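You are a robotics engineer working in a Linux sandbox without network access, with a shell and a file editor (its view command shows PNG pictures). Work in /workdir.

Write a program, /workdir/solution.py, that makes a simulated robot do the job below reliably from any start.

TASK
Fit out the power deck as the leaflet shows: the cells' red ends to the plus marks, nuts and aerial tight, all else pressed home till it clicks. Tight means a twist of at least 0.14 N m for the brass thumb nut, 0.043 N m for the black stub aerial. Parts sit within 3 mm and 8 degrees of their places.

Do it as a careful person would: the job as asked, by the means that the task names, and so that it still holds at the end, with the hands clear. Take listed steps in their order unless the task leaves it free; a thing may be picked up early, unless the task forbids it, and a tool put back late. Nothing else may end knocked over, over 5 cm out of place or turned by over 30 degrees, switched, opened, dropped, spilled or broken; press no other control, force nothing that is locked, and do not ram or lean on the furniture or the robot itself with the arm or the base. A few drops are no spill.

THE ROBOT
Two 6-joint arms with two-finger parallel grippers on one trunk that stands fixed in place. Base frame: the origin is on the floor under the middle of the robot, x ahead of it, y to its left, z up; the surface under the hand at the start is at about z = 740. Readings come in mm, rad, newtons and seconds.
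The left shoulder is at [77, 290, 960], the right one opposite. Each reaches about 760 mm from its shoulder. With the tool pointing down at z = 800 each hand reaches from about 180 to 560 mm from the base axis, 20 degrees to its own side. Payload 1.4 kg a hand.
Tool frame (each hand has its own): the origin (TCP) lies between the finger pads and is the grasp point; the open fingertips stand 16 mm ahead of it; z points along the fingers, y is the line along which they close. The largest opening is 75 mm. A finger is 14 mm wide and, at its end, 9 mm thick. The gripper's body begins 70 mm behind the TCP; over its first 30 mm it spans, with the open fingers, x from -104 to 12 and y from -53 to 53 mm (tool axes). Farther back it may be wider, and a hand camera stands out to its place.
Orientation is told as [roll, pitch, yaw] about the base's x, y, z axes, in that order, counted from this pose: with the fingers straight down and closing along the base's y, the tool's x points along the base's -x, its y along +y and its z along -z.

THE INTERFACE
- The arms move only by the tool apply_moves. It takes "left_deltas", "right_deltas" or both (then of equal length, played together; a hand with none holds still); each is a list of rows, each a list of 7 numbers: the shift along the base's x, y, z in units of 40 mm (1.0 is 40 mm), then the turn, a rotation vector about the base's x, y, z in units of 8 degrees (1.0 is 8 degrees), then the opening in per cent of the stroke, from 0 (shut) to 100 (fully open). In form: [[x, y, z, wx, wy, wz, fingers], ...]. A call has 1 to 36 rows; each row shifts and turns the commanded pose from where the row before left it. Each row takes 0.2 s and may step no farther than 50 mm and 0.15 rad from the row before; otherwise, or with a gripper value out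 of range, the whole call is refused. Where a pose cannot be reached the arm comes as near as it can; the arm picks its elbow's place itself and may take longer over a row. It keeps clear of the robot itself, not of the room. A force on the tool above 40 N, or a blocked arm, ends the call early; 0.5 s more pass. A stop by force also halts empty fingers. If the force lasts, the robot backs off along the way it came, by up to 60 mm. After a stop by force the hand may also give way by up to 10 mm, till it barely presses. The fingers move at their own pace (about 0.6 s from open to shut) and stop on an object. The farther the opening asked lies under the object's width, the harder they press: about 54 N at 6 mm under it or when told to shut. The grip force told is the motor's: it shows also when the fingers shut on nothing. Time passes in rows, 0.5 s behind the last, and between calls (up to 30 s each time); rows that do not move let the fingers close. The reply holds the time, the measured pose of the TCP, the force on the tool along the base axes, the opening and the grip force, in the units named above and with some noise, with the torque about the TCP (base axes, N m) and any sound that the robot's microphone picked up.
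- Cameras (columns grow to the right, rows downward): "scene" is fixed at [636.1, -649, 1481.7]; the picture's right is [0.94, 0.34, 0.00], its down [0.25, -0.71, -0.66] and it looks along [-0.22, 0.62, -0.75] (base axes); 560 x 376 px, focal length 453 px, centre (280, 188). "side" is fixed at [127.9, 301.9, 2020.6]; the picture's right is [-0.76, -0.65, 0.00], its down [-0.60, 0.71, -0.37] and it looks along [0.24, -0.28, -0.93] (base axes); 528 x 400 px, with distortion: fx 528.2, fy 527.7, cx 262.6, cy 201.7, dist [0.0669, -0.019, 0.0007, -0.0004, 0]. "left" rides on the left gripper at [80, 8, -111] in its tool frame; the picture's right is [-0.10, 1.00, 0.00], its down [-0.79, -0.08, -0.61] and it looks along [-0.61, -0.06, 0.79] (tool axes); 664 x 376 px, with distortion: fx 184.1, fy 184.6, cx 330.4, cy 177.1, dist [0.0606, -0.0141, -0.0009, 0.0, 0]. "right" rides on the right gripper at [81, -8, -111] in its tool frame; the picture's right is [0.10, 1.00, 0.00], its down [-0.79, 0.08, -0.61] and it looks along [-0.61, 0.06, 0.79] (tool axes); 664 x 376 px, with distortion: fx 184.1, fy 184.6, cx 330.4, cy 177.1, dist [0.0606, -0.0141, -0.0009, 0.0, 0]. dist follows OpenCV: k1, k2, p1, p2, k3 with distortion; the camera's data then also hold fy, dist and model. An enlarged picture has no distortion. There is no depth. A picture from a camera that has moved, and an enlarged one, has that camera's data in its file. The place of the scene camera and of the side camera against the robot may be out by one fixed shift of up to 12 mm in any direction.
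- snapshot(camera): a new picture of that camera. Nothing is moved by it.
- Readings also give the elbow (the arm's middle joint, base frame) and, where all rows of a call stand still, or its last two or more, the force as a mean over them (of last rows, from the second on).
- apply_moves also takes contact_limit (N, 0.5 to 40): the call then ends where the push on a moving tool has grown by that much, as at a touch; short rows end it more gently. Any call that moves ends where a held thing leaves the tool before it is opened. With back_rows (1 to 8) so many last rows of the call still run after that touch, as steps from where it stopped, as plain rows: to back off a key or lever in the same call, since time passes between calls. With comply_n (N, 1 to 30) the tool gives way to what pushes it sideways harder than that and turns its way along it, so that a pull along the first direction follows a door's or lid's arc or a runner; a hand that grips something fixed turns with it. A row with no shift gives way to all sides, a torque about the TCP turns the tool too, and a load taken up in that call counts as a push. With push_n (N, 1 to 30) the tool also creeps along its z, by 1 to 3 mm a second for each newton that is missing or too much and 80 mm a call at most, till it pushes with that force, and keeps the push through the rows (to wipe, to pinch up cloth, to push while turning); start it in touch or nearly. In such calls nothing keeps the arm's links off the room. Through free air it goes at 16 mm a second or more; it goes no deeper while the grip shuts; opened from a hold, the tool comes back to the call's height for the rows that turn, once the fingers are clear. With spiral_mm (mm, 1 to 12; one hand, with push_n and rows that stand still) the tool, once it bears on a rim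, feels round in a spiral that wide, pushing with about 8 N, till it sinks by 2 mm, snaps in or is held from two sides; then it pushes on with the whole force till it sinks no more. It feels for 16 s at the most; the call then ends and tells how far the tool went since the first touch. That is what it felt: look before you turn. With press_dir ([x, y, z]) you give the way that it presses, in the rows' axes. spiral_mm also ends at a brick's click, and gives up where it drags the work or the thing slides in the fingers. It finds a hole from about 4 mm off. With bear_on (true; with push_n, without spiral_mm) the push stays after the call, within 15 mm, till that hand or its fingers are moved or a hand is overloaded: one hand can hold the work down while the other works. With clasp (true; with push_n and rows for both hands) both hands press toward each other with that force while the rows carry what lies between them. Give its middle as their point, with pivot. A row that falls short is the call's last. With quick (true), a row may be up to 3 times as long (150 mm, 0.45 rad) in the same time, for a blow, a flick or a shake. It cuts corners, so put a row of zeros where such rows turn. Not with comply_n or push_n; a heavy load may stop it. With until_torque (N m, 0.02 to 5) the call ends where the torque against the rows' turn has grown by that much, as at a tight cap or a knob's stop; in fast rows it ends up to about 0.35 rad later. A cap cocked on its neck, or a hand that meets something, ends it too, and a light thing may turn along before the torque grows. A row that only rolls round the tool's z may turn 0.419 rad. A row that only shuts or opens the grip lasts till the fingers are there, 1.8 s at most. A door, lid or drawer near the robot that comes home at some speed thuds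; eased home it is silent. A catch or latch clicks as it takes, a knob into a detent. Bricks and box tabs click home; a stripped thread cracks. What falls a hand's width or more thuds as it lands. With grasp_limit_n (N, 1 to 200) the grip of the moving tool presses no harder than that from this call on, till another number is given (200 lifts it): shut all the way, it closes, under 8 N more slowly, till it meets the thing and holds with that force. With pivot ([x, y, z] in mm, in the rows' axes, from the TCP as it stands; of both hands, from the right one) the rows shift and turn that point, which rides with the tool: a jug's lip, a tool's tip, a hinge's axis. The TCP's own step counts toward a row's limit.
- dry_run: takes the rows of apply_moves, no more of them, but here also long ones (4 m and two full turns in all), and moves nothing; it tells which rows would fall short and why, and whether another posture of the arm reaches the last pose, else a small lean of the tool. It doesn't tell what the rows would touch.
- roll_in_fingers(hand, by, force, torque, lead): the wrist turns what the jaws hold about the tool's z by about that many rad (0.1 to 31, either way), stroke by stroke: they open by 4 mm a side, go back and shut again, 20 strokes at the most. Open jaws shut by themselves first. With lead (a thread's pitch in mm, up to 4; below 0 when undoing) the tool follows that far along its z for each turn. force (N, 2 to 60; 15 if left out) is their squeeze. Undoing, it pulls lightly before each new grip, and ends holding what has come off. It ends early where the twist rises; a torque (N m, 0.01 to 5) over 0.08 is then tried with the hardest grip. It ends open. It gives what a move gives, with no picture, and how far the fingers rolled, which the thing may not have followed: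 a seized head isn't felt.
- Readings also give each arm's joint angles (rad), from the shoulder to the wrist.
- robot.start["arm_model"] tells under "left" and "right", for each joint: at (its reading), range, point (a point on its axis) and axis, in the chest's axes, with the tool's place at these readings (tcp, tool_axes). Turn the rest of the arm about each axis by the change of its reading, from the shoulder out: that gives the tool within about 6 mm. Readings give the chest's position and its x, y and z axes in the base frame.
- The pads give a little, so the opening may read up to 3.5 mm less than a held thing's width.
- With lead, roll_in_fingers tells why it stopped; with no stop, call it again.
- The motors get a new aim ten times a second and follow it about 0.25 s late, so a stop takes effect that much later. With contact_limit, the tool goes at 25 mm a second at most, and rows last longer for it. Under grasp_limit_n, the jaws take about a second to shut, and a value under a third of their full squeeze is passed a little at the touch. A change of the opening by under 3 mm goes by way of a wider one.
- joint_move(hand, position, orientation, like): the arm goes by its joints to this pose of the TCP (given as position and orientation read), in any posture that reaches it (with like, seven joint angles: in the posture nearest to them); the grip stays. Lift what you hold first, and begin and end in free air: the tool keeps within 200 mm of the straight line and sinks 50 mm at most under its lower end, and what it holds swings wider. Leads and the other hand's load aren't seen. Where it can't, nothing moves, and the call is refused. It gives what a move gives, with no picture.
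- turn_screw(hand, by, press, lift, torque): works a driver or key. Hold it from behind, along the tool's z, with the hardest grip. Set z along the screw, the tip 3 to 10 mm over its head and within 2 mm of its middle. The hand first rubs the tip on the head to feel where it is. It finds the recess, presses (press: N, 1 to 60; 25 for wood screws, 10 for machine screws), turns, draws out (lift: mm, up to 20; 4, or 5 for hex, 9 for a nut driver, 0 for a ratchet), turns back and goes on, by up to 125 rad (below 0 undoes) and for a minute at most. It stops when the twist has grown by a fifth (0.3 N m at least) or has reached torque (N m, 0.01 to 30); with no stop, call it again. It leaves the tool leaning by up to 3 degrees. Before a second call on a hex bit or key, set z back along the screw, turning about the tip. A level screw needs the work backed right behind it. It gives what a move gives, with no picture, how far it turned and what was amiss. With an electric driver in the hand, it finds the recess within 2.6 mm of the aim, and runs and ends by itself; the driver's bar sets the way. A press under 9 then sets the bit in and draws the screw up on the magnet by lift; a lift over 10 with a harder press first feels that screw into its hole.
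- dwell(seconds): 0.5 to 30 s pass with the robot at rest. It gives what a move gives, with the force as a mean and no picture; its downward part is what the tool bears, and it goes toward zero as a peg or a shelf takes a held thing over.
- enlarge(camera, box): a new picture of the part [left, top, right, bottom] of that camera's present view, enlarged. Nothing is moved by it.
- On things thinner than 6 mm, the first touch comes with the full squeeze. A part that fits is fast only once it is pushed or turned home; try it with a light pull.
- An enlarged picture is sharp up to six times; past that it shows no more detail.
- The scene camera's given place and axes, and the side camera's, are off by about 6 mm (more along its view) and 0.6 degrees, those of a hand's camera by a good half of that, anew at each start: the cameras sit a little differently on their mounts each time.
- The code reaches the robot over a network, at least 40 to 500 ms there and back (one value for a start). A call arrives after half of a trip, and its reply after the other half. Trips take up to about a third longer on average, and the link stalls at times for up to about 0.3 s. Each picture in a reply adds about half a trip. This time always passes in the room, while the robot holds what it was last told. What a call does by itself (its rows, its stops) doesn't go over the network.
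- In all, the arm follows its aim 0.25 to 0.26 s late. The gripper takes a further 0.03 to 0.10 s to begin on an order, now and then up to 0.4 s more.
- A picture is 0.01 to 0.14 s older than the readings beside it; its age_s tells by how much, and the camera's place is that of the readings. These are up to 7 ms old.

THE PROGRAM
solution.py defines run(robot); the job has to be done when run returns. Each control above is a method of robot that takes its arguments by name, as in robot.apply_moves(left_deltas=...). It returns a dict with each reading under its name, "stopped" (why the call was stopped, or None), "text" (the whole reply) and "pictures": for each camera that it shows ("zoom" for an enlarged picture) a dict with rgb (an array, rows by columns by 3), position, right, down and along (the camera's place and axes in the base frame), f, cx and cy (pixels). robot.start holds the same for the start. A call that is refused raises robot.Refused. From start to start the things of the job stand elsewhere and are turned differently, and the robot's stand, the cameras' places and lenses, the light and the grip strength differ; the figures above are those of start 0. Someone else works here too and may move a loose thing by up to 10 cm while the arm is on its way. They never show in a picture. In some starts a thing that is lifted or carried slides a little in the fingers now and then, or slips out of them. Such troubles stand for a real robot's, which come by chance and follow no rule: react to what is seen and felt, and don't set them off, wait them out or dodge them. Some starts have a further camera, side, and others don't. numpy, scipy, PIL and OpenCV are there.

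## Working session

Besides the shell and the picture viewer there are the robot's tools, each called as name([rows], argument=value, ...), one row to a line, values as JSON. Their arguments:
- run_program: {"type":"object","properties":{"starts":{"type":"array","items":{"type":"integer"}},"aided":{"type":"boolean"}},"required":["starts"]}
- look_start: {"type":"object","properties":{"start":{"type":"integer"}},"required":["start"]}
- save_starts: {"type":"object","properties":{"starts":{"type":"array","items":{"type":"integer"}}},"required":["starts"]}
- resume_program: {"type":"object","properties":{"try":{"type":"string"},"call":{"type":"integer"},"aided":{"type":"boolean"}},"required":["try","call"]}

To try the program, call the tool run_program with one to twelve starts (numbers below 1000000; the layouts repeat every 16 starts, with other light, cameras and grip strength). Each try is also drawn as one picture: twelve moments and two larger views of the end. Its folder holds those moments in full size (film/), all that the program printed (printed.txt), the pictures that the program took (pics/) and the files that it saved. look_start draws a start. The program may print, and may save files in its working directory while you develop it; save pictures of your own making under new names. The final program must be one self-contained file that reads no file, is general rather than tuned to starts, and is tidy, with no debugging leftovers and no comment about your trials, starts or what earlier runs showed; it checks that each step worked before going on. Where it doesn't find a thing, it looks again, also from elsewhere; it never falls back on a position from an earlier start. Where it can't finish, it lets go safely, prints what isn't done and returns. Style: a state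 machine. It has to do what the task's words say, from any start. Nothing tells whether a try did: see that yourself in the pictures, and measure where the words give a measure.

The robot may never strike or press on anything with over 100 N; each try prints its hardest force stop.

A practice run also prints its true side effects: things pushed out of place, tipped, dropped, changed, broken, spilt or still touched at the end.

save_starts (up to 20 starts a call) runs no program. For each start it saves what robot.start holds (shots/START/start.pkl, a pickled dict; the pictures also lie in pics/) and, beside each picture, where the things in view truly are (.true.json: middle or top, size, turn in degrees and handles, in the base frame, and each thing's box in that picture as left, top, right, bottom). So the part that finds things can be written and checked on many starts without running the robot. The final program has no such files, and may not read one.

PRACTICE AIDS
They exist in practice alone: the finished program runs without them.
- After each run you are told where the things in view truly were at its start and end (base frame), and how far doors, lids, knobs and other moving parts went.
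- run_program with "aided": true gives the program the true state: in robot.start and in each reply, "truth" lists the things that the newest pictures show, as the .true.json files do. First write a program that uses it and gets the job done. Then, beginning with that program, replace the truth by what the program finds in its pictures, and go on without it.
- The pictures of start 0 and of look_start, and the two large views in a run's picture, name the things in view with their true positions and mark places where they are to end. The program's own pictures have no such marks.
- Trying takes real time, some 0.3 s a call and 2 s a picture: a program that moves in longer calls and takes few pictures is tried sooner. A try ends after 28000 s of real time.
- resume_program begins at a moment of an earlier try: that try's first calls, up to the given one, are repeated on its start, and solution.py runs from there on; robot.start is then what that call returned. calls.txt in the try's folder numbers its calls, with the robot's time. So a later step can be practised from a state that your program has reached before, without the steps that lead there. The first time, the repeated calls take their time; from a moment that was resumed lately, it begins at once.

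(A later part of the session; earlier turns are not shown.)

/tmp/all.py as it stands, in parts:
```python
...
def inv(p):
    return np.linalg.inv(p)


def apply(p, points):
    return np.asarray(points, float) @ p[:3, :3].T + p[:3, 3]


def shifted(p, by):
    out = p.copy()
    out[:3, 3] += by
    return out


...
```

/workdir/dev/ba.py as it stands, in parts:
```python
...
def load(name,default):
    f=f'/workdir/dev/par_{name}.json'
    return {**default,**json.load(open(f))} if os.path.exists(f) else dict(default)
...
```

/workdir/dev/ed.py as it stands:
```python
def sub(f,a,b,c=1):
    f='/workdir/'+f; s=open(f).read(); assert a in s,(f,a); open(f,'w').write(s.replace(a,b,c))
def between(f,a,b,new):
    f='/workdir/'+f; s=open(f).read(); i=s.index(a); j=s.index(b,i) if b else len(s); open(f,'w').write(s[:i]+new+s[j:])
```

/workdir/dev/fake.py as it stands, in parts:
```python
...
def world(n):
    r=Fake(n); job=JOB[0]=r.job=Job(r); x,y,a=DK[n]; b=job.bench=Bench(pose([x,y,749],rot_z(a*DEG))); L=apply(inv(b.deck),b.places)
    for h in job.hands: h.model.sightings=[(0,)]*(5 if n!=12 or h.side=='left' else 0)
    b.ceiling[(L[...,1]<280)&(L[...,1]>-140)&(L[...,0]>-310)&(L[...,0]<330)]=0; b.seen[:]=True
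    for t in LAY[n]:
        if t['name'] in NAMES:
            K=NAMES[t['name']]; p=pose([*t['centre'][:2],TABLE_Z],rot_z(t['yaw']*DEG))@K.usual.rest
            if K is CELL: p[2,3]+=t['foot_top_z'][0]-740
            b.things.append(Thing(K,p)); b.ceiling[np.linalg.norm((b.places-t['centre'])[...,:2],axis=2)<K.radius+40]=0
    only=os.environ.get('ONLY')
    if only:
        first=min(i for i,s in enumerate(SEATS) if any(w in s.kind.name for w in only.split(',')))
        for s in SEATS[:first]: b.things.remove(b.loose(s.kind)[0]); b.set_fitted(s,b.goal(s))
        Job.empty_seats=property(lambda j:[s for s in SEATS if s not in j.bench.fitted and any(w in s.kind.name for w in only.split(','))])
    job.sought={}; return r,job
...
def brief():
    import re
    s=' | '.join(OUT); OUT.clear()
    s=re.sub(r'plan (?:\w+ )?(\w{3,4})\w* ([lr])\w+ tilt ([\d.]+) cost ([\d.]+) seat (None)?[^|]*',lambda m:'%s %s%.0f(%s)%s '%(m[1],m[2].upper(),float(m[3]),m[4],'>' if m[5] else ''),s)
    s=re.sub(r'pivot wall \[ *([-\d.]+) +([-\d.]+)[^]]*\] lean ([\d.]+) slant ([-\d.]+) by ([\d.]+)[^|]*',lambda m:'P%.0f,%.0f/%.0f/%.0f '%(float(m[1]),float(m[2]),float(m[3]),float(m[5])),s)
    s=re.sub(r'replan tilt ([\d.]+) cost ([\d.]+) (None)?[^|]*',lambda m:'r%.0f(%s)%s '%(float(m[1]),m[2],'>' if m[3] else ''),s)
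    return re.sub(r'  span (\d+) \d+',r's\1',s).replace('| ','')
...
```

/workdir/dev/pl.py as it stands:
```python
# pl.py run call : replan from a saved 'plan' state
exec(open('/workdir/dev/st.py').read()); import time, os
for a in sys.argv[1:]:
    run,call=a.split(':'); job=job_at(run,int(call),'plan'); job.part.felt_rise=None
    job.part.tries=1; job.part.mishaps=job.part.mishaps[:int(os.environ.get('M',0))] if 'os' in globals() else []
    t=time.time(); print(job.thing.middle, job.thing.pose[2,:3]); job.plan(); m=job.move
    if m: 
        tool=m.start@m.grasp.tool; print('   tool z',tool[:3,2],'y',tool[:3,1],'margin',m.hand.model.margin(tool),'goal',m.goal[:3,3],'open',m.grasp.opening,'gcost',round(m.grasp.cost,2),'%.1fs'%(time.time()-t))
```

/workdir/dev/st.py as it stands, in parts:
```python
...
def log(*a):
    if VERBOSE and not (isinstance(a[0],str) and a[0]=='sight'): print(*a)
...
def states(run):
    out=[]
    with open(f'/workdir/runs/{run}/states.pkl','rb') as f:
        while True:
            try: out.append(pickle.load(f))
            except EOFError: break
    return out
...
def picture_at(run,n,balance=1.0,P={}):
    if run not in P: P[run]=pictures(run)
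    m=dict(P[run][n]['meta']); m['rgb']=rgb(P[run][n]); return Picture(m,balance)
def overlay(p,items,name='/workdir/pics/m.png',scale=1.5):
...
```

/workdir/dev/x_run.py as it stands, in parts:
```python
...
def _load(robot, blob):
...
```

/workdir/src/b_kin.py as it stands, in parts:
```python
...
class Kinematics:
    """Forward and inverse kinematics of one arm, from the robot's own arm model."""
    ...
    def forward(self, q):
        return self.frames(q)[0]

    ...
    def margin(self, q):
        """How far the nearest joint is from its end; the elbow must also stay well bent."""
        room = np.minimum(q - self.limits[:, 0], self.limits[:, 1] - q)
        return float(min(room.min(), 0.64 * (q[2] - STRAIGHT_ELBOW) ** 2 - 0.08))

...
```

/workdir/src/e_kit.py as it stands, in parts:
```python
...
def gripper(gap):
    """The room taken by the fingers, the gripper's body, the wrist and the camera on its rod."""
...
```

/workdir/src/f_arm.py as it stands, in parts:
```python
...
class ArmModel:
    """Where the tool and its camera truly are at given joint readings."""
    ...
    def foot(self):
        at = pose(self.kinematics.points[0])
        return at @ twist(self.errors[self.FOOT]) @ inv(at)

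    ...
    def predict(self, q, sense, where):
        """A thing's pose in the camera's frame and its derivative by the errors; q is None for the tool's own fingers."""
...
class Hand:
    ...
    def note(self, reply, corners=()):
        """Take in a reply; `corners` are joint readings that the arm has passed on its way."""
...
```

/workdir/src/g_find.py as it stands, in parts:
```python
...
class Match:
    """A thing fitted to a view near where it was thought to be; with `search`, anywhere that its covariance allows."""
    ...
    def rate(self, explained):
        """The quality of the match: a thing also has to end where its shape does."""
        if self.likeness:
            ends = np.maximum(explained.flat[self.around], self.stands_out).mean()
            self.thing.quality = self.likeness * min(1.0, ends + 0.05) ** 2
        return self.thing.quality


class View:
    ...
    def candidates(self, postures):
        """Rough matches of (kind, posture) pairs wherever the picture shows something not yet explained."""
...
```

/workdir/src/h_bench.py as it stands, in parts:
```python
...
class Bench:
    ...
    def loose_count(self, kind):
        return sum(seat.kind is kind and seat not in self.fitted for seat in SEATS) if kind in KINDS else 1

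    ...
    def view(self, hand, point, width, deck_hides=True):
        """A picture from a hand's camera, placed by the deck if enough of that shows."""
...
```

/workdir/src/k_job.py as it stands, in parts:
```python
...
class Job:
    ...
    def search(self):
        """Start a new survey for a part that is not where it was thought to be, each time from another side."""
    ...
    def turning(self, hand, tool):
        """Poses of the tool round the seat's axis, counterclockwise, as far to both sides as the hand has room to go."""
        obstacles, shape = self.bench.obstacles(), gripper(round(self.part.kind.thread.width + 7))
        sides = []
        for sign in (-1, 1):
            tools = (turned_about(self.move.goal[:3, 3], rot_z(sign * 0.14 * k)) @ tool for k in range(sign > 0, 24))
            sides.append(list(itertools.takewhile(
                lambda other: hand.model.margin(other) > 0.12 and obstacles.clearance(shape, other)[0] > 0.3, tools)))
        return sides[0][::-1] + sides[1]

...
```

```bash
cd /workdir; cat > /tmp/q.py <<'EOF'
exec(open('/workdir/dev/st.py').read()); import re
out,start=pickle.load(open('/workdir/runs/022_start124/dry.pkl','rb'))
K=Kinematics(start,'left'); M=ArmModel(K,np.eye(4)); print(K.foot,start['chest position'])
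for y,z,yaw,tilt,t,r in out:
    m=re.search(r'\(row (\d+): ([^;]*)',r['text']); row=int(m[1]) if m else 37
    mine=next((k for k in range(1,37) if M.margin(shifted(t,[-6*(k-1),0,0]))<0),37)
    c=apply(shifted(t,[-6*(row-1),0,0]),gripper(26).corners); low=c[c[:,2]<885]
    print(y,z,yaw,tilt,'true x',300-6*(row-1),'mine',300-6*(mine-1),(m[2][-22:] if m else ''),'| min x rel %.0f at z %.0f'%(low[:,0].min()-K.foot[0],low[low[:,0].argmin(),2])) if z==757 or y==120 else 0
EOF
OPENBLAS_NUM_THREADS=1 python3 /tmp/q.py
```

```text
[ 60.2 300.    0. ] [0.2, 0.0, 960.0]
0 757 0 0 true x 168 mine 270  meet the robot's body | min x rel -0 at z 882
0 757 0.8 0 true x 210 mine 252  meet the robot's body | min x rel 58 at z 882
0 757 1.57 0 true x 300 mine 300 (1 is at the shoulder) | min x rel 183 at z 862
0 757 -0.8 0 true x 210 mine 252  meet the robot's body | min x rel 58 at z 882
0 757 -1.57 0 true x 222 mine 222  meet the robot's body | min x rel 105 at z 862
0 757 0 -0.4 true x 150 mine 174  meet the robot's body | min x rel 77 at z 745
0 757 0 0.4 true x 300 mine 300  meet the robot's body | min x rel 92 at z 830
0 757 1.57 0.4 true x 300 mine 300 (1 is at the shoulder) | min x rel 183 at z 848
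0 757 -1.57 0.4 true x 222 mine 222  meet the robot's body | min x rel 105 at z 848
120 757 0 0 true x 168 mine 270  meet the robot's body | min x rel -0 at z 882
120 757 0.8 0 true x 210 mine 252  meet the robot's body | min x rel 58 at z 882
120 757 1.57 0 true x 300 mine 300 (1 is at the shoulder) | min x rel 183 at z 862
120 757 -0.8 0 true x 210 mine 252  meet the robot's body | min x rel 58 at z 882
120 757 -1.57 0 true x 222 mine 222  meet the robot's body | min x rel 105 at z 862
120 757 0 -0.4 true x 150 mine 174  meet the robot's body | min x rel 77 at z 745
120 757 0 0.4 true x 300 mine 300  meet the robot's body | min x rel 92 at z 830
120 757 1.57 0.4 true x 300 mine 300 (1 is at the shoulder) | min x rel 183 at z 848
120 757 -1.57 0.4 true x 222 mine 222  meet the robot's body | min x rel 105 at z 848
120 800 0 0 true x 168 mine 228  meet the robot's body | min x rel 93 at z 862
120 800 0.8 0 true x 210 mine 216  meet the robot's body | min x rel 98 at z 862
120 800 1.57 0 true x 300 mine 300 (1 is at the shoulder) | min x rel 183 at z 862
120 800 -0.8 0 true x 210 mine 216  meet the robot's body | min x rel 98 at z 862
120 800 -1.57 0 true x 222 mine 222  meet the robot's body | min x rel 105 at z 862
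120 800 0 -0.4 true x 168 mine 174  meet the robot's body | min x rel 95 at z 788
120 800 0 0.4 true x 192 mine 300  meet the robot's body | min x rel -16 at z 873
120 800 1.57 0.4 true x 300 mine 300 (1 is at the shoulder) | min x rel 183 at z 851
120 800 -1.57 0.4 true x 222 mine 222  meet the robot's body | min x rel 105 at z 851
250 757 0 0 true x 198 mine 270  meet the robot's body | min x rel 30 at z 882
250 757 0.8 0 true x 210 mine 252  meet the robot's body | min x rel 58 at z 882
250 757 1.57 0 true x 222 mine 222  meet the robot's body | min x rel 105 at z 862
250 757 -0.8 0 true x 210 mine 252  meet the robot's body | min x rel 58 at z 882
250 757 -1.57 0 true x 222 mine 222  meet the robot's body | min x rel 105 at z 862
250 757 0 -0.4 true x 150 mine 174  meet the robot's body | min x rel 77 at z 745
250 757 0 0.4 true x 300 mine 300  meet the robot's body | min x rel 92 at z 830
250 757 1.57 0.4 true x 222 mine 222  meet the robot's body | min x rel 105 at z 848
250 757 -1.57 0.4 true x 222 mine 222  meet the robot's body | min x rel 105 at z 848
360 757 0 0 true x 192 mine 270  meet the robot's body | min x rel 24 at z 882
360 757 0.8 0 true x 210 mine 252  meet the robot's body | min x rel 58 at z 882
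360 757 1.57 0 true x 222 mine 222  meet the robot's body | min x rel 105 at z 862
360 757 -0.8 0 true x 210 mine 240  meet the robot's body | min x rel 58 at z 882
360 757 -1.57 0 true x 222 mine 222  meet the robot's body | min x rel 105 at z 862
360 757 0 -0.4 true x 150 mine 174  meet the robot's body | min x rel 77 at z 745
360 757 0 0.4 true x 300 mine 300  meet the robot's body | min x rel 92 at z 830
360 757 1.57 0.4 true x 222 mine 222  meet the robot's body | min x rel 105 at z 848
360 757 -1.57 0.4 true x 222 mine 228 (1 is at the shoulder) | min x rel 105 at z 848
450 757 0 0 true x 168 mine 180  meet the robot's body | min x rel -0 at z 882
450 757 0.8 0 true x 156 mine 252  meet the robot's body | min x rel 4 at z 882
450 757 1.57 0 true x 120 mine 186  meet the robot's body | min x rel 3 at z 862
450 757 -0.8 0 true x 210 mine 186  meet the robot's body | min x rel 58 at z 882
450 757 -1.57 0 true x 246 mine 258 (1 is at the shoulder) | min x rel 129 at z 862
450 757 0 -0.4 true x 150 mine 162  meet the robot's body | min x rel 77 at z 745
450 757 0 0.4 true x 204 mine 216  meet the robot's body | min x rel -4 at z 830
450 757 1.57 0.4 true x 222 mine 222  meet the robot's body | min x rel 105 at z 848
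450 757 -1.57 0.4 true x 300 mine 300 (1 is at the shoulder) | min x rel 183 at z 848
```

```bash
cd /workdir; cat > /tmp/e4.py <<'EOF'
exec(open('/workdir/dev/ed.py').read())
between('src/f_arm.py','''        x, y, z = apply(told, gripper(20).corners).T''','''    def predict(''','''        readings = true - self.errors[self.OFFSET]
        room = self.room_to_body(told)
        if room < 0 or (room < 30 and self.room_to_body(self.kinematics.forward(readings)) < 0):
            return -1.0
        return self.kinematics.margin(readings)

    def room_to_body(self, tool):
        """How far the gripper keeps from the beam that carries the arms, from the trunk and from the arms' feet."""
        x, y, z = apply(tool, gripper(20).corners).T
        x, y = x - self.kinematics.foot[0], np.abs(y) - abs(self.kinematics.foot[1])
        beam = np.maximum(x - 105, np.maximum(y - 120, z - 874))
        trunk = np.maximum(x - np.where(z > 960, 60, 10), y - 30)
        return min(beam.min(), trunk.min(), np.hypot(x, y).min() - 58)

''')
EOF
python3 /tmp/e4.py; OPENBLAS_NUM_THREADS=1 python3 /tmp/q.py | awk '{d=$9-$7; printf "%s,%s,%s,%s:%d  ", $1,$2,$3,$4,d}'; echo; OPENBLAS_NUM_THREADS=1 python3 dev/pl.py 021_start118:476 021_start124:643 021_start114:390
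```

```text
[,60.2,300.,0.:0  0,757,0,0:84  0,757,0.8,0:30  0,757,1.57,0:0  0,757,-0.8,0:30  0,757,-1.57,0:0  0,757,0,-0.4:24  0,757,0,0.4:0  0,757,1.57,0.4:0  0,757,-1.57,0.4:0  120,757,0,0:84  120,757,0.8,0:30  120,757,1.57,0:0  120,757,-0.8,0:30  120,757,-1.57,0:0  120,757,0,-0.4:24  120,757,0,0.4:0  120,757,1.57,0.4:0  120,757,-1.57,0.4:0  120,800,0,0:12  120,800,0.8,0:6  120,800,1.57,0:0  120,800,-0.8,0:6  120,800,-1.57,0:0  120,800,0,-0.4:6  120,800,0,0.4:108  120,800,1.57,0.4:0  120,800,-1.57,0.4:0  250,757,0,0:54  250,757,0.8,0:30  250,757,1.57,0:0  250,757,-0.8,0:30  250,757,-1.57,0:0  250,757,0,-0.4:24  250,757,0,0.4:0  250,757,1.57,0.4:0  250,757,-1.57,0.4:0  360,757,0,0:60  360,757,0.8,0:30  360,757,1.57,0:0  360,757,-0.8,0:30  360,757,-1.57,0:0  360,757,0,-0.4:24  360,757,0,0.4:0  360,757,1.57,0.4:0  360,757,-1.57,0.4:6  450,757,0,0:12  450,757,0.8,0:84  450,757,1.57,0:66  450,757,-0.8,0:-24  450,757,-1.57,0:12  450,757,0,-0.4:12  450,757,0,0.4:12  450,757,1.57,0.4:0  450,757,-1.57,0.4:0  
state (476, 'plan', 'blue fuse')
[221.16 -78.07 742.86] [-1.  0.  0.]
plan blue fuse right tilt 0.0 cost 8.968702792439414 seat None width 22.642049174978013 [-8.87 -4.81 14.8 ] 0.3 rough
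   tool z [ 0. -0. -1.] y [-0.87  0.5  -0.  ] margin 0.8526146032695956 goal [ 356.81 -291.82  742.7 ] open 34 gcost 1.94 3.5s
state (643, 'plan', 'red fuse')
[225.93 359.4  742.84] [-1. -0.  0.]
plan red fuse left tilt 14.999999999999998 cost 8.795552156398102 seat None width 22.277200922094423 [ 1.09 -9.66 16.93] 0.3 rough
   tool z [-0.18 -0.18 -0.97] y [-0.71  0.71 -0.  ] margin 0.6942196725024159 goal [365.87 410.92 742.7 ] open 33 gcost 1.77 3.4s
state (390, 'plan', 'clamp')
[ 678.86 -240.88  746.2 ] [-0.  0. -1.]
no plan clamp [ 678.86 -240.88  751.5     2.84   -1.35   -0.  ]
```

```bash
cd /workdir; cat > /tmp/e5.py <<'EOF'
exec(open('/workdir/dev/ed.py').read())
between('src/f_arm.py','''        """How far the gripper keeps from the beam''','''        trunk = ''','''        """How far the gripper keeps from the trunk, the arms' feet and the beam under them, which only the camera may pass over."""
        corners = gripper(20).corners
        x, y, z = apply(tool, corners).T
        x, y = x - self.kinematics.foot[0], np.abs(y) - abs(self.kinematics.foot[1])
        beam = np.maximum(x - 105, np.maximum(y - 120, z - np.where(corners[:, 0] > 50, 857, 885)))
''')
EOF
python3 /tmp/e5.py; OPENBLAS_NUM_THREADS=1 python3 /tmp/q.py | awk '{d=$9-$7; printf "%d ", d}'; echo; OPENBLAS_NUM_THREADS=1 python3 dev/pl.py 021_start118:476 021_start124:643
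python3 - <<'EOF'
exec(open('/workdir/dev/ed.py').read())
sub('dev/fake.py',"; b.seen[:]=True","; b.seen[:]=True; b.mat[(L[...,1]<230)&(L[...,1]>-100)&(L[...,0]>-230)&(L[...,0]<260)]=True")
sub('dev/fake.py',"s=re.sub(r'plan (?:","s=re.sub(r'(plan [^|]*) rough',r'RR \\1',s)\n    s=re.sub(r'plan (?:")
EOF
export OPENBLAS_NUM_THREADS=1; (timeout 550 python3 dev/fake.py 0 2 4 6 8 10 12 14 > /tmp/f1.txt 2>&1 &  timeout 550 python3 dev/fake.py 1 3 5 7 9 11 13 15 > /tmp/f2.txt 2>&1; wait); cat /tmp/f1.txt /tmp/f2.txt
```

```text
0 12 6 0 6 0 24 0 0 0 12 6 0 6 0 24 0 0 0 12 6 0 6 0 6 24 0 0 18 6 0 6 0 24 0 0 0 18 6 0 6 0 24 0 0 6 12 -12 0 -24 12 12 12 0 0 
state (476, 'plan', 'blue fuse')
[221.16 -78.07 742.86] [-1.  0.  0.]
plan blue fuse right tilt 97.5 cost 7.562158194897037 seat None width 18.9 [-15.08  -0.    13.21] 0.3 
   tool z [-0.1  -0.08 -0.99] y [-0.6  0.8 -0. ] margin 0.9633299108819384 goal [ 356.81 -291.82  742.7 ] open 30 gcost 0.53 3.3s
state (643, 'plan', 'red fuse')
[225.93 359.4  742.84] [-1. -0.  0.]
plan red fuse left tilt 14.999999999999998 cost 8.795552156398102 seat None width 22.277200922094423 [ 1.09 -9.66 16.93] 0.3 rough
   tool z [-0.18 -0.18 -0.97] y [-0.71  0.71 -0.  ] margin 0.6942196725024159 goal [365.87 410.92 742.7 ] open 33 gcost 1.77 3.4s
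0 boar L22(2.6) nut R0(0.4) s29 nut R41(4.1)> nut R0(0.4) s29 cell L0(0.1) cell L8(0.1) clam R0(0.0) char R0(0.5) driv R0(0.1) driv R0(0.3) RR fuse R30(9.6)> fuse R49(4.3) P115,-46/45/45 r2(0.7) fuse R90(7.4)> fuse R41(4.0) P115,-46/45/41 r2(0.7) rela R8(0.4) rece L0(5.3)> rece L22(2.3) link R0(0.0) aeri R30(3.4)> aeri R0(0.1) s30 calls 603 rows 2714 t 1266 None 0 58s
2 boar L0(0.5) nut L0(0.4) s29 nut L0(2.4) s0 cell R22(1.1) cell L8(0.1) RR clam R45(7.1)> clam L8(0.2) char R0(3.8)> char R0(0.5) driv L0(0.1) driv L8(0.3) fuse R90(7.5)> fuse L41(3.6) P0,-55/45/41 r2(0.3) fuse L90(7.4)> fuse R41(4.0) P115,-46/45/41 r2(0.7) rela L0(0.2) rece L15(3.0) link R0(0.0) aeri R30(3.4)> aeri L0(0.1) s29 calls 601 rows 2976 t 1316 None 0 43s
4 boar L8(0.7) nut L0(0.4) s30 nut L0(2.9) s7 cell R30(4.2)> cell L15(4.1)> cell L0(0.1) cell L8(0.1) clam R0(0.0) char R0(0.5) driv L0(0.3) driv R0(0.1) fuse R68(8.8)> fuse L41(3.6) P0,-55/45/41 r2(0.3) fuse R90(7.4)> fuse L41(4.0) P0,-55/45/41 r2(0.7) rela R0(0.2) rece L0(3.5) link R0(0.0) aeri R30(3.4)> aeri R0(0.1) s29 calls 621 rows 3031 t 1351 None 0 51s
6 boar L15(1.8) nut R0(0.4) s30 nut R0(1.3) s29 cell L8(2.1) cell L8(0.1) clam R8(0.6) char R0(0.5) driv R8(0.7) driv R0(0.1) fuse R90(7.3)> fuse R41(3.9) P115,-46/45/41 r2(0.7) fuse R120(8.5)> fuse R41(4.0) P115,-46/45/41 r2(0.7) rela R0(0.2) rece L8(0.9) link R0(0.0) aeri R0(0.1) s30 calls 595 rows 2831 t 1280 None 0 35s
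8 boar L0(0.5) nut L0(0.8) s29 nut L0(2.4) s0 cell L8(1.8) cell R22(1.2) clam R22(1.2) char L8(0.9) driv R0(0.3) driv R8(0.3) fuse L90(6.9)> fuse L41(3.6) P0,-55/45/41 r2(0.3) fuse L90(7.4)> fuse L41(4.0) P0,-55/45/41 r2(0.7) rela R0(0.2) rece L38(5.7)> rece L0(2.2) link R0(0.0) aeri R0(0.1) s29 calls 561 rows 2739 t 1221 None 0 35s
10 boar L30(3.2) nut R0(0.4) s30 nut L0(0.4) s30 cell R22(1.1) cell L8(0.1) clam L49(4.4)> clam R0(0.0) char R0(0.5) driv R0(0.1) driv R0(0.1) fuse R52(5.7) P115,-46/45/45 r6(0.7) fuse R90(7.4)> fuse L41(4.0) P0,-55/45/41 r2(0.7) rela R0(0.2) rece L0(2.2) link R22(1.3) aeri R0(0.1) s29 calls 568 rows 2851 t 1252 None 0 45s
12 boar L0(0.5) nut L0(0.4) s29 nut L0(0.4) s29 cell L49(3.3)> cell L0(0.1) cell L8(0.1) clam L0(0.0) char L8(1.0) driv L8(0.3) driv L0(0.1) fuse L90(6.9)> fuse L41(3.6) P0,-55/45/41 r2(0.6345461) RR fuse L0(8.5)> fuse L41(4.0) P0,-55/45/41 r2(0.67616963) rela L41(3.2)> rela L0(0.2) rece L0(1.1) link L30(1.9) aeri L0(0.6) s29 calls 588 rows 2664 t 1238 None 0 42s
14 boar L0(0.5) nut L0(0.4) s29 nut L34(4.0)> nut R0(0.4) s29 cell R22(1.8) cell L8(1.3) clam R41(4.1)> clam L0(0.0) char R8(0.9) driv R52(3.9)> driv R0(0.2) driv L0(0.1) fuse L90(6.9)> fuse L41(3.6) P0,-55/45/41 r2(0.3) RR fuse L15(8.8)> fuse L41(4.0) P0,-55/45/41 r2(0.7) rela R8(1.1) rece L0(2.2) link R0(0.0) aeri R0(0.1) s29 calls 599 rows 2926 t 1304 None 0 56s
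1 boar L0(0.6) nut L0(0.4) s29 nut L0(2.4) s0 cell R22(1.1) cell L30(3.0) clam R22(1.2) char R8(1.0) driv R0(0.2) driv L0(0.2) fuse R105(7.4)> fuse L41(3.6) P0,-55/45/41 r2(0.5) fuse L41(4.0) P0,-55/45/41 r2(0.7) rela R0(0.2) rece L0(2.2) link R8(2.3) aeri R30(3.4)> aeri L0(0.1) s29 calls 540 rows 2656 t 1179 None 0 55s
3 boar L8(0.7) nut R0(0.4) s30 nut L34(4.1)> nut L0(0.4) s30 cell L8(0.1) cell L0(1.1) clam R15(0.7) char R0(0.5) driv R0(0.3) driv R0(0.1) fuse R52(4.6) P115,-46/45/45 r6(0.7) fuse R90(7.4)> fuse R41(4.0) P115,-46/45/41 r2(0.7) rela L0(0.2) rece L0(2.2) link R0(0.0) aeri R30(3.4)> aeri R0(0.1) s29 calls 579 rows 2687 t 1232 None 0 47s
5 boar L22(2.3) nut L0(0.4) s29 nut L52(4.1)> nut R0(0.4) s29 cell R22(1.1) cell L8(0.1) clam R0(4.2)> clam R22(1.2) char L8(1.0) driv R8(0.3) driv R30(2.3) fuse L52(4.4) P0,-55/45/45 r6(0.7) fuse R98(7.7)> fuse L41(4.0) P0,-55/45/41 r2(0.7) rela L0(0.2) rece L8(2.4) link L52(4.4)> link R0(0.0) aeri R0(0.3) s29 calls 575 rows 2841 t 1258 None 0 45s
7 boar L0(0.5) nut L34(4.0)> nut R0(0.4) s29 nut R0(0.9) s12 cell L0(3.1)> cell L8(0.2) cell L0(0.1) clam R22(1.2) char L52(4.6)> char R0(0.5) driv L0(0.1) driv L0(0.1) fuse R112(8.7)> fuse L41(3.6) P0,-55/45/41 r2(0.4) fuse R82(7.6)> fuse L41(4.0) P0,-55/45/41 r2(0.7) rela R34(2.5) rece L0(2.2) link R0(0.0) aeri R0(0.5) s29 calls 597 rows 3003 t 1317 None 0 54s
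9 boar L34(3.6) nut R0(0.4) s29 nut R0(0.4) s30 cell R22(1.2) cell R22(1.4) clam R0(6.2) char R34(4.4)> char R0(0.5) driv R0(0.1) driv R0(0.1) fuse L90(7.1)> fuse R49(4.0) P115,-46/45/45 r2(0.5) fuse R41(4.0) P115,-46/45/41 r2(0.7) rela R0(0.2) rece L22(2.3) link R0(0.0) aeri R0(0.1) s30 calls 553 rows 2492 t 1162 None 0 30s
11 boar L8(0.7) nut R0(0.4) s30 nut L0(0.4) s30 cell L0(0.7) cell L8(3.4)> cell L8(0.1) clam R8(3.8) char R0(0.5) driv R0(0.2) driv R0(0.1) fuse L41(3.6) P0,-55/45/41 r2(0.4) fuse R56(5.3) P115,-46/45/45 r9(0.8) rela R30(1.7) rece L8(5.3)> rece L0(2.2) link R22(1.6) aeri R0(0.1) s29 calls 563 rows 2808 t 1237 None 0 33s
13 boar L8(1.2) nut L0(0.4) s29 nut L0(2.4) s0 cell R49(4.2)> cell R22(1.1) cell L0(0.5) clam R22(1.2) char R8(1.3) driv R0(0.2) driv R8(0.6) RR fuse L15(8.4)> fuse L41(3.6) P0,-55/45/41 r2(0.3) fuse L75(7.9)> fuse L41(4.0) P0,-55/45/41 r2(0.7) rela R0(0.2) rece L0(2.2) link R0(0.0) aeri R0(0.2) s29 calls 557 rows 2672 t 1203 None 0 50s
15 boar L8(0.7) nut L0(0.4) s30 nut L0(2.9) s7 cell L0(0.1) cell R8(3.2)> cell L8(0.1) clam R0(0.0) char R0(0.5) driv L0(0.1) driv L0(0.1) fuse L52(5.7) P0,-55/45/45 r6(0.9) fuse R49(4.9) P115,-46/45/45 r2(0.7) rela R0(0.2) rece L15(2.7) link R0(0.0) aeri R0(0.3) s29 calls 545 rows 2611 t 1176 None 0 42s
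```

```bash
cd /workdir; sed -i 's/lambda other: hand.model.margin(other) > 0.12 and/lambda other: hand.model.margin(other) > 0.08 and/' src/k_job.py; cat dev/ob.py | head -20; grep -v "sight\|route" runs/021_start112/dbg.txt | awk '$1>=478 && $1<=545' | cut -c1-170
```

```text
# detection check on saved survey pictures: python3 dev/ob.py part nparts
exec(open('/workdir/dev/st.py').read()); VERBOSE=False; cv2.setNumThreads(1)
NAMES={'green main board':BOARD,'brass thumb nut':NUT,'teal round cell':CELL,'orange cell clamp':CLAMP,'finned motor driver':DRIVER,'green charger module':CHARGER,'red fuse':RED_FUSE,'blue fuse':BLUE_FUSE,'black relay':RELAY,'grey radio receiver':RECEIVER,'black stub aerial':AERIAL,'yellow arming link':LINK}
OBS=pickle.load(open('/workdir/dev/obs018.pkl','rb'))
DK={n:(380,40,-90) for n in range(16)}; DK.update({0:(380,-60,-90),6:(330,-110,-90),9:(380,-110,-90),12:(346,262,-45),**{k:(330,-10,-90) for k in (3,4,10,11,15)}})
class R: pass
def setup(o):
    r=R(); r.start=pickle.load(open(f"/workdir/shots/{o['start']}/start.pkl",'rb')); h=Hand(r,o['side'],Ear())
    h.model.errors,h.model.covariance,h.model.sightings,h.model.told_mount=o['errors'].copy(),o['cov'],[],o['told']; h.q,h.sense,h.gap,h.balance=o['q'],o['sense'],o['gap'],o['balance']
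    h.model.learn=lambda *a:None
    m=dict(o['meta']); m['rgb']=cv2.imread(o['pic'])[:,:,::-1].copy(); p=Picture(m,h.balance); h.look=lambda *a:p
    b=Bench(o['deck'])
    for name,where in o['fitted']:
        s=min((s for s in SEATS if s.kind.name==name),key=lambda s:norm((inv(b.deck)@b.goal(s)-where)[:3,3])); b.set_fitted(s,b.deck@where)
    return b,h
if __name__=='__main__':
  part,n=map(int,sys.argv[1:3]); res=[]
  for i,o in list(enumerate(OBS))[part::n]:
    b,h=setup(o); t0=_time.time(); view=b.view(h,None,0); free0=~view.picture.covered(h.blockers()+[(b.assembly,inv(h.camera)@b.deck,1.0)])
    found=view.find([(k,k.usual) for k in (*KINDS,STAND) if b.loose_count(k)]); dt=_time.time()-t0
478 observe right [22.15 94.24  1.5 ] [('receiver', 0.87), ('driver', 0.83), ('driver', 0.48)]
478 plan driver right tilt 0.0 cost 0.04 seat [-44.   14.    1.7] width 13.9 [-0.  -0.  27.1] 0.3
480 close 0.7 0.88 [ 0.35  0.62  0.06 -0.23  0.21 -0.15] lowest 0.42
486 pick miss [-0.21 -0.42  1.13] touch False False gap 12.6 [-2.5  -0.92  0.34]
489 held 0.7 0.86 [-0.57  0.06  1.1   0.03 -0.91  0.2 ] 12.6 False
489 align [-0.2  -1.17  9.48 -0.18 -0.96 -0.04] [0. 0.]
491 held 0.69 0.84 [-0.08 -0.02  0.11  0.23 -0.24  0.01] 12.6 False
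491 align [-0.58  0.6   0.26 -0.3  -0.6   0.03] [0. 0.]
497    said  snap
497   at [-0.    0.65 -0.52] [ 0.74 -0.3   0.08] F [0.5 0.1 4.1] lag [-1.17 -0.56 -2.24]
499   pressed True -0.41 [-1.7  0.7  6.8]
503   result driver 0.82 [ 0.01 -0.22  0.77] [-0.4   0.69 -0.01] True
503 == choose  t 1024.0 cpu 246
505 observe right [ 75.3  103.5    1.67] [('relay', 0.6)]
507 observe right [ 75. 105.  -9.] [('relay', 0.6), ('driver', 0.36)]
509 observe right [-28.3   17.57  26.32] [('driver', 0.8)]
509 == choose  t 1039.9 cpu 254
511 observe right [75.82 98.28  1.49] [('relay', 0.71)]
513 observe right [ 75. 100.  -9.] []
515 observe right [115.  80.  -9.] [('relay', 0.59), ('relay', 0.52), ('thumb nut', 0.52), ('driver', 0.37)]
517 observe right [-26.32 -13.91  20.27] [('red fuse', 1.0), ('driver', 0.65)]
517 == choose  t 1059.9 cpu 263
519 observe right [ 75.88 102.42   0.7 ] []
519 plan driver right tilt 7.5 cost 0.69 seat [-14.   14.    1.7] width 13.9 [-1.91 -0.   27.98] 0.3
521 close 0.0 1.0 [-1.18  8.17  0.05 -0.21 -0.03 -1.46] lowest 0.02
521 == choose  t 1073.8 cpu 277
523 observe right [ 75.88 102.42   0.7 ] []
523 plan driver right tilt 7.5 cost 3.22 seat [-14.   14.    1.7] width 13.9 [-1.91 -0.   27.98] 0.3
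525 close 0.0 0.8 [-5.71 14.55 -1.61 -1.24  0.53  6.92] lowest -1.73
525 == choose  t 1097.7 cpu 288
527 observe right [ 75.88 102.42   0.7 ] []
527 plan driver left tilt 7.5 cost 3.59 seat None width 13.9 [-1.91 -0.   27.98] 0.3
530 close 0.19 0.52 [1.77 8.16 9.3  0.29 1.7  1.52] lowest 9.45
530 == choose  t 1129.7 cpu 298
533 observe right [ 75.88 102.42   0.7 ] []
533 plan driver right tilt 22.5 cost 4.86 seat [-14.   14.    1.7] width 13.9 [-7.09 -0.   26.99] 0.3
535 close 0.33 0.71 [-7.18 -0.27  4.35  1.87 -1.84  1.07] lowest 4.36
535 == choose  t 1156.8 cpu 308
537 observe right [ 75.88 102.42   0.7 ] []
537 plan driver left tilt 15.0 cost 5.55 seat None width 13.9 [-3.78 -0.   28.1 ] 0.3
540 close 0.48 0.7 [-1.36  0.43  0.23  0.25  4.05 -0.74] lowest 0.52
```

```bash
cd /workdir; sed -n 1,30p dev/data.py | cut -c1-200; cat > dev/rp.py <<'EOF'
# replay an observation: rp.py run:call ... -> pics/m.png
exec(open('/workdir/dev/st.py').read()); import os
def read_log(run,L={}):
    if run not in L:
        L[run]=[]
        with open(f'/workdir/runs/{run}/log.pkl','rb') as f:
            while True:
                try: L[run].append(pickle.load(f))
                except EOFError: break
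    return L[run]
def ready(run,call):
    s=[s for s in states(run) if s[0]<call][-1]; job=_load(None,s[3])[0]; L=read_log(run)
    for n,name,kw,r,dt in L[s[0]+1:call]:
        if name=='apply_moves':
            h=[h for h in job.hands if h.side+'_deltas' in kw][0]; h.note(r)
    h=[h for h in job.hands if h.side==L[call][2]['camera']][0]; p=picture_at(run,call,h.balance); h.look=lambda *a:p
    return job,h,p
if __name__=='__main__':
    ims=[]
    for a in sys.argv[1:]:
        run,call=a.split(':'); job,h,p=ready(run,int(call)); b=job.bench
        v=b.view(h,None,0); post=[(k,q) for k,q in job.postures if b.loose_count(k)]
        ms=[Match(v,t) for t in v.candidates(post)]
        for m in ms: m.rate(v.explained); print('  ',m.thing.kind.name,apply(inv(b.deck),m.thing.middle).round(),'score %.2f agree %.2f like %.2f q %.2f'%(m.fit.score,m.agreement,m.likeness,m.thing.quality),m.fit.count,'support %.0f'%m.fit.support)
        ims.append(overlay(p,[(m.thing.kind.shape,m.fit.pose) for m in ms if m.thing.quality>.3],None,1))
        ims[-1][v.mat&(np.indices(v.mat.shape).sum(0)%8==0)]=255
    cv2.imwrite('/workdir/pics/m.png',np.vstack([np.hstack((ims+[ims[0]*0])[i:i+2]) for i in range(0,len(ims),2)])[:,:,::-1])
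EOF
OPENBLAS_NUM_THREADS=1 python3 dev/rp.py 021_start112:478 021_start112:505 021_start112:511 021_start112:519
```

```text
import pickle,glob,re,json,cv2,numpy as np
def calls(run):
    out=[]
    with open(f'/workdir/runs/{run}/log.pkl','rb') as f:
        while True:
            try: out.append(pickle.load(f))
            except EOFError: break
    return out
def pictures(run):
    """dict call number -> dict(file, cam, meta, state(latest readings), truth)"""
    cs=calls(run); files=sorted((f for f in glob.glob(f'/workdir/runs/{run}/pics/*.png')),key=lambda f:(int(re.search(r'/(\d+)_[a-z]+.png',f).group(1)),f))
    start=[f for f in files if '/000_' in f]; files=[f for f in files if '/000_' not in f]
    n=sum(1 for c in cs[1:] if c[3]['pictures']); files=files[len(files)-n:] if len(files)>n else files
    out={}; state={}; i=0
    for n,name,kw,r,dt in cs:
        if 'left_position' in r: state=r
        if n>0 and r['pictures'] and i<len(files):
            (c,m),=r['pictures'].items()
            out[n]=dict(file=files[i],cam=kw.get('camera'),meta=m,state=state,truth=r.get('truth'),n=n,run=run); i+=1
    return out
def rgb(p): return cv2.imread(p['file'])[:,:,::-1].copy()
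def sheet(ims,cols,out='/workdir/pics/m.png',labels=None,scale=1):
    if scale!=1: ims=[cv2.resize(i,None,fx=scale,fy=scale,interpolation=cv2.INTER_AREA if scale<1 else cv2.INTER_CUBIC) for i in ims]
    h=max(i.shape[0] for i in ims); w=max(i.shape[1] for i in ims)
    W=np.zeros((h*((len(ims)+cols-1)//cols),w*cols,3),np.uint8)
    for k,i in enumerate(ims):
        y,x=(k//cols)*h,(k%cols)*w; W[y:y+i.shape[0],x:x+i.shape[1]]=i
        if labels: cv2.putText(W,str(labels[k]),(x+2,y+12),0,0.42,(255,255,0),1,cv2.LINE_AA)
    cv2.imwrite(out,W[:,:,::-1])
def kept(run,tag=None):
   receiver [-179.   74.    2.] score 0.91 agree 0.87 like 0.87 q 0.87 346 support 150
   stand [ -1. 157.   4.] score 0.89 agree 0.83 like 0.83 q 0.83 585 support 186
   relay [-165.   75.    1.] score 0.66 agree 0.48 like 0.48 q 0.31 217 support 46
   driver [ 75. 102.   4.] score 0.82 agree 0.62 like 0.62 q 0.48 402 support 88
   driver [-180.   78.    2.] score 0.69 agree 0.48 like 0.48 q 0.09 428 support 65
   relay [-178.   66.    4.] score 0.76 agree 0.61 like 0.61 q 0.37 209 support 62
   driver [22. 94.  2.] score 0.91 agree 0.83 like 0.83 q 0.83 489 support 130
   relay [22. 94.  3.] score 0.86 agree 0.63 like 0.63 q 0.63 173 support 63
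   relay [-52. 132.   5.] score 0.56 agree 0.42 like 0.42 q 0.17 195 support 26
   relay [ 77. 104.   2.] score 0.82 agree 0.46 like 0.45 q 0.29 136 support 52
   receiver [ 42. 135.   5.] score 0.44 agree 0.22 like 0.22 q 0.08 333 support 11
   driver [-55. 131.   0.] score 0.46 agree 0.25 like 0.25 q 0.11 419 support 13
   receiver [ 15. 100.   1.] score 0.54 agree 0.19 like 0.14 q 0.14 348 support 41
   receiver [-55. 145.   0.] score 0.48 agree 0.28 like 0.28 q 0.11 343 support 22
   red fuse [-48. -18.  -6.] score 0.00 agree 0.00 like 0.00 q 0.00 0 support 0
   aerial [ 76. 100.  23.] score 0.67 agree 0.34 like 0.34 q 0.23 301 support 78
   aerial [22. 92. 21.] score 0.73 agree 0.45 like 0.45 q 0.45 302 support 95
   receiver [81. 98.  8.] score 0.72 agree 0.31 like 0.24 q 0.24 310 support 90
   red fuse [-47.  20.  -6.] score 0.00 agree 0.00 like 0.00 q 0.00 0 support 0
   thumb nut [-141.  157.    1.] score 0.64 agree 0.41 like 0.03 q 0.03 118 support 23
   aerial [-159.   74.   22.] score 0.51 agree 0.26 like 0.26 q 0.15 308 support 32
   receiver [ 52. 175.  -1.] score 0.47 agree 0.21 like 0.21 q 0.09 287 support 20
   driver [ 50. 136.   0.] score 0.32 agree 0.11 like 0.11 q 0.04 419 support -17
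   receiver [-55. 173.   0.] score 0.48 agree 0.25 like 0.25 q 0.08 334 support 21
   blue fuse [ 72. 106.  -9.] score 0.74 agree 0.30 like 0.30 q 0.22 213 support 58
   aerial [231. 247.  20.] score 0.92 agree 0.89 like 0.68 q 0.55 269 support 135
   stand [ -4. 159.  -2.] score 0.96 agree 0.94 like 0.94 q 0.94 592 support 216
   relay [227. 241.   2.] score 0.39 agree 0.24 like 0.24 q 0.18 205 support -2
   driver [ 75. 103.   2.] score 0.86 agree 0.71 like 0.71 q 0.55 426 support 102
   relay [75. 99.  4.] score 0.79 agree 0.60 like 0.60 q 0.60 190 support 60
   relay [-46. 127.   4.] score 0.37 agree 0.21 like 0.21 q 0.09 214 support -6
   driver [187. 309.   1.] score 0.60 agree 0.35 like 0.17 q 0.13 405 support 44
   driver [230. 245.   1.] score 0.40 agree 0.20 like 0.20 q 0.14 510 support 0
   receiver [ 50. 149.  -0.] score 0.50 agree 0.29 like 0.29 q 0.10 342 support 30
   driver [-54. 131.   0.] score 0.45 agree 0.25 like 0.25 q 0.11 418 support 12
   receiver [ 52. 170.   2.] score 0.48 agree 0.26 like 0.26 q 0.11 287 support 22
   receiver [-52. 143.   3.] score 0.45 agree 0.25 like 0.25 q 0.10 343 support 14
   aerial [75. 98. 21.] score 0.61 agree 0.38 like 0.38 q 0.30 302 support 62
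   receiver [ 82. 101.   3.] score 0.68 agree 0.32 like 0.25 q 0.25 346 support 81
   thumb nut [-141.  157.    1.] score 0.57 agree 0.37 like 0.02 q 0.02 109 support 16
   red fuse [-49.  18.  -6.] score 0.00 agree 0.00 like 0.00 q 0.00 0 support 0
   receiver [-54. 173.   1.] score 0.44 agree 0.23 like 0.22 q 0.06 344 support 11
   receiver [176. 310.   1.] score 0.51 agree 0.25 like 0.05 q 0.05 193 support 18
   relay [-161.   77.    4.] score 0.65 agree 0.50 like 0.01 q 0.01 77 support 18
   aerial [230. 246.  20.] score 0.92 agree 0.89 like 0.71 q 0.56 275 support 138
   stand [ -1. 156.   3.] score 0.90 agree 0.86 like 0.85 q 0.85 577 support 191
   relay [228. 239.   3.] score 0.61 agree 0.47 like 0.47 q 0.32 205 support 34
   driver [ 75. 103.   1.] score 0.86 agree 0.71 like 0.71 q 0.49 426 support 103
   relay [ 76. 101.   1.] score 0.87 agree 0.71 like 0.71 q 0.71 191 support 72
   relay [-46. 127.   4.] score 0.46 agree 0.30 like 0.30 q 0.14 215 support 11
   driver [186. 308.   1.] score 0.67 agree 0.42 like 0.10 q 0.08 313 support 54
   driver [229. 244.   1.] score 0.39 agree 0.18 like 0.18 q 0.13 501 support -2
   receiver [ 50. 145.  -1.] score 0.48 agree 0.28 like 0.28 q 0.11 287 support 22
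   aerial [76. 99. 23.] score 0.60 agree 0.37 like 0.37 q 0.20 303 support 59
   relay [-164.   77.    5.] score 0.65 agree 0.53 like 0.00 q 0.00 101 support 21
   driver [-54. 130.   0.] score 0.44 agree 0.24 like 0.24 q 0.10 422 support 8
   receiver [-52. 144.   2.] score 0.40 agree 0.21 like 0.21 q 0.08 343 support -1
   red fuse [-49.  18.  -6.] score 0.00 agree 0.00 like 0.00 q 0.00 0 support 0
   receiver [174. 304.  -0.] score 0.33 agree 0.15 like 0.03 q 0.03 195 support -13
   receiver [ 74. 106.   2.] score 0.68 agree 0.32 like 0.25 q 0.25 331 support 80
   stand [ 57. 166.  -9.] score 0.46 agree 0.20 like 0.16 q 0.11 592 support 25
   stand [ -5. 160.  -3.] score 0.98 agree 0.80 like 0.75 q 0.75 592 support 224
   relay [-57. 131.   4.] score 0.57 agree 0.37 like 0.37 q 0.15 195 support 28
   receiver [-58. 148.  -4.] score 0.42 agree 0.20 like 0.20 q 0.07 351 support 6
   driver [-58. 131.  -0.] score 0.40 agree 0.17 like 0.17 q 0.07 411 support 1
   relay [-58. 171.   3.] score 0.48 agree 0.22 like 0.22 q 0.08 161 support 11
   receiver [-47. 132.   0.] score 0.37 agree 0.17 like 0.17 q 0.07 308 support -8
```

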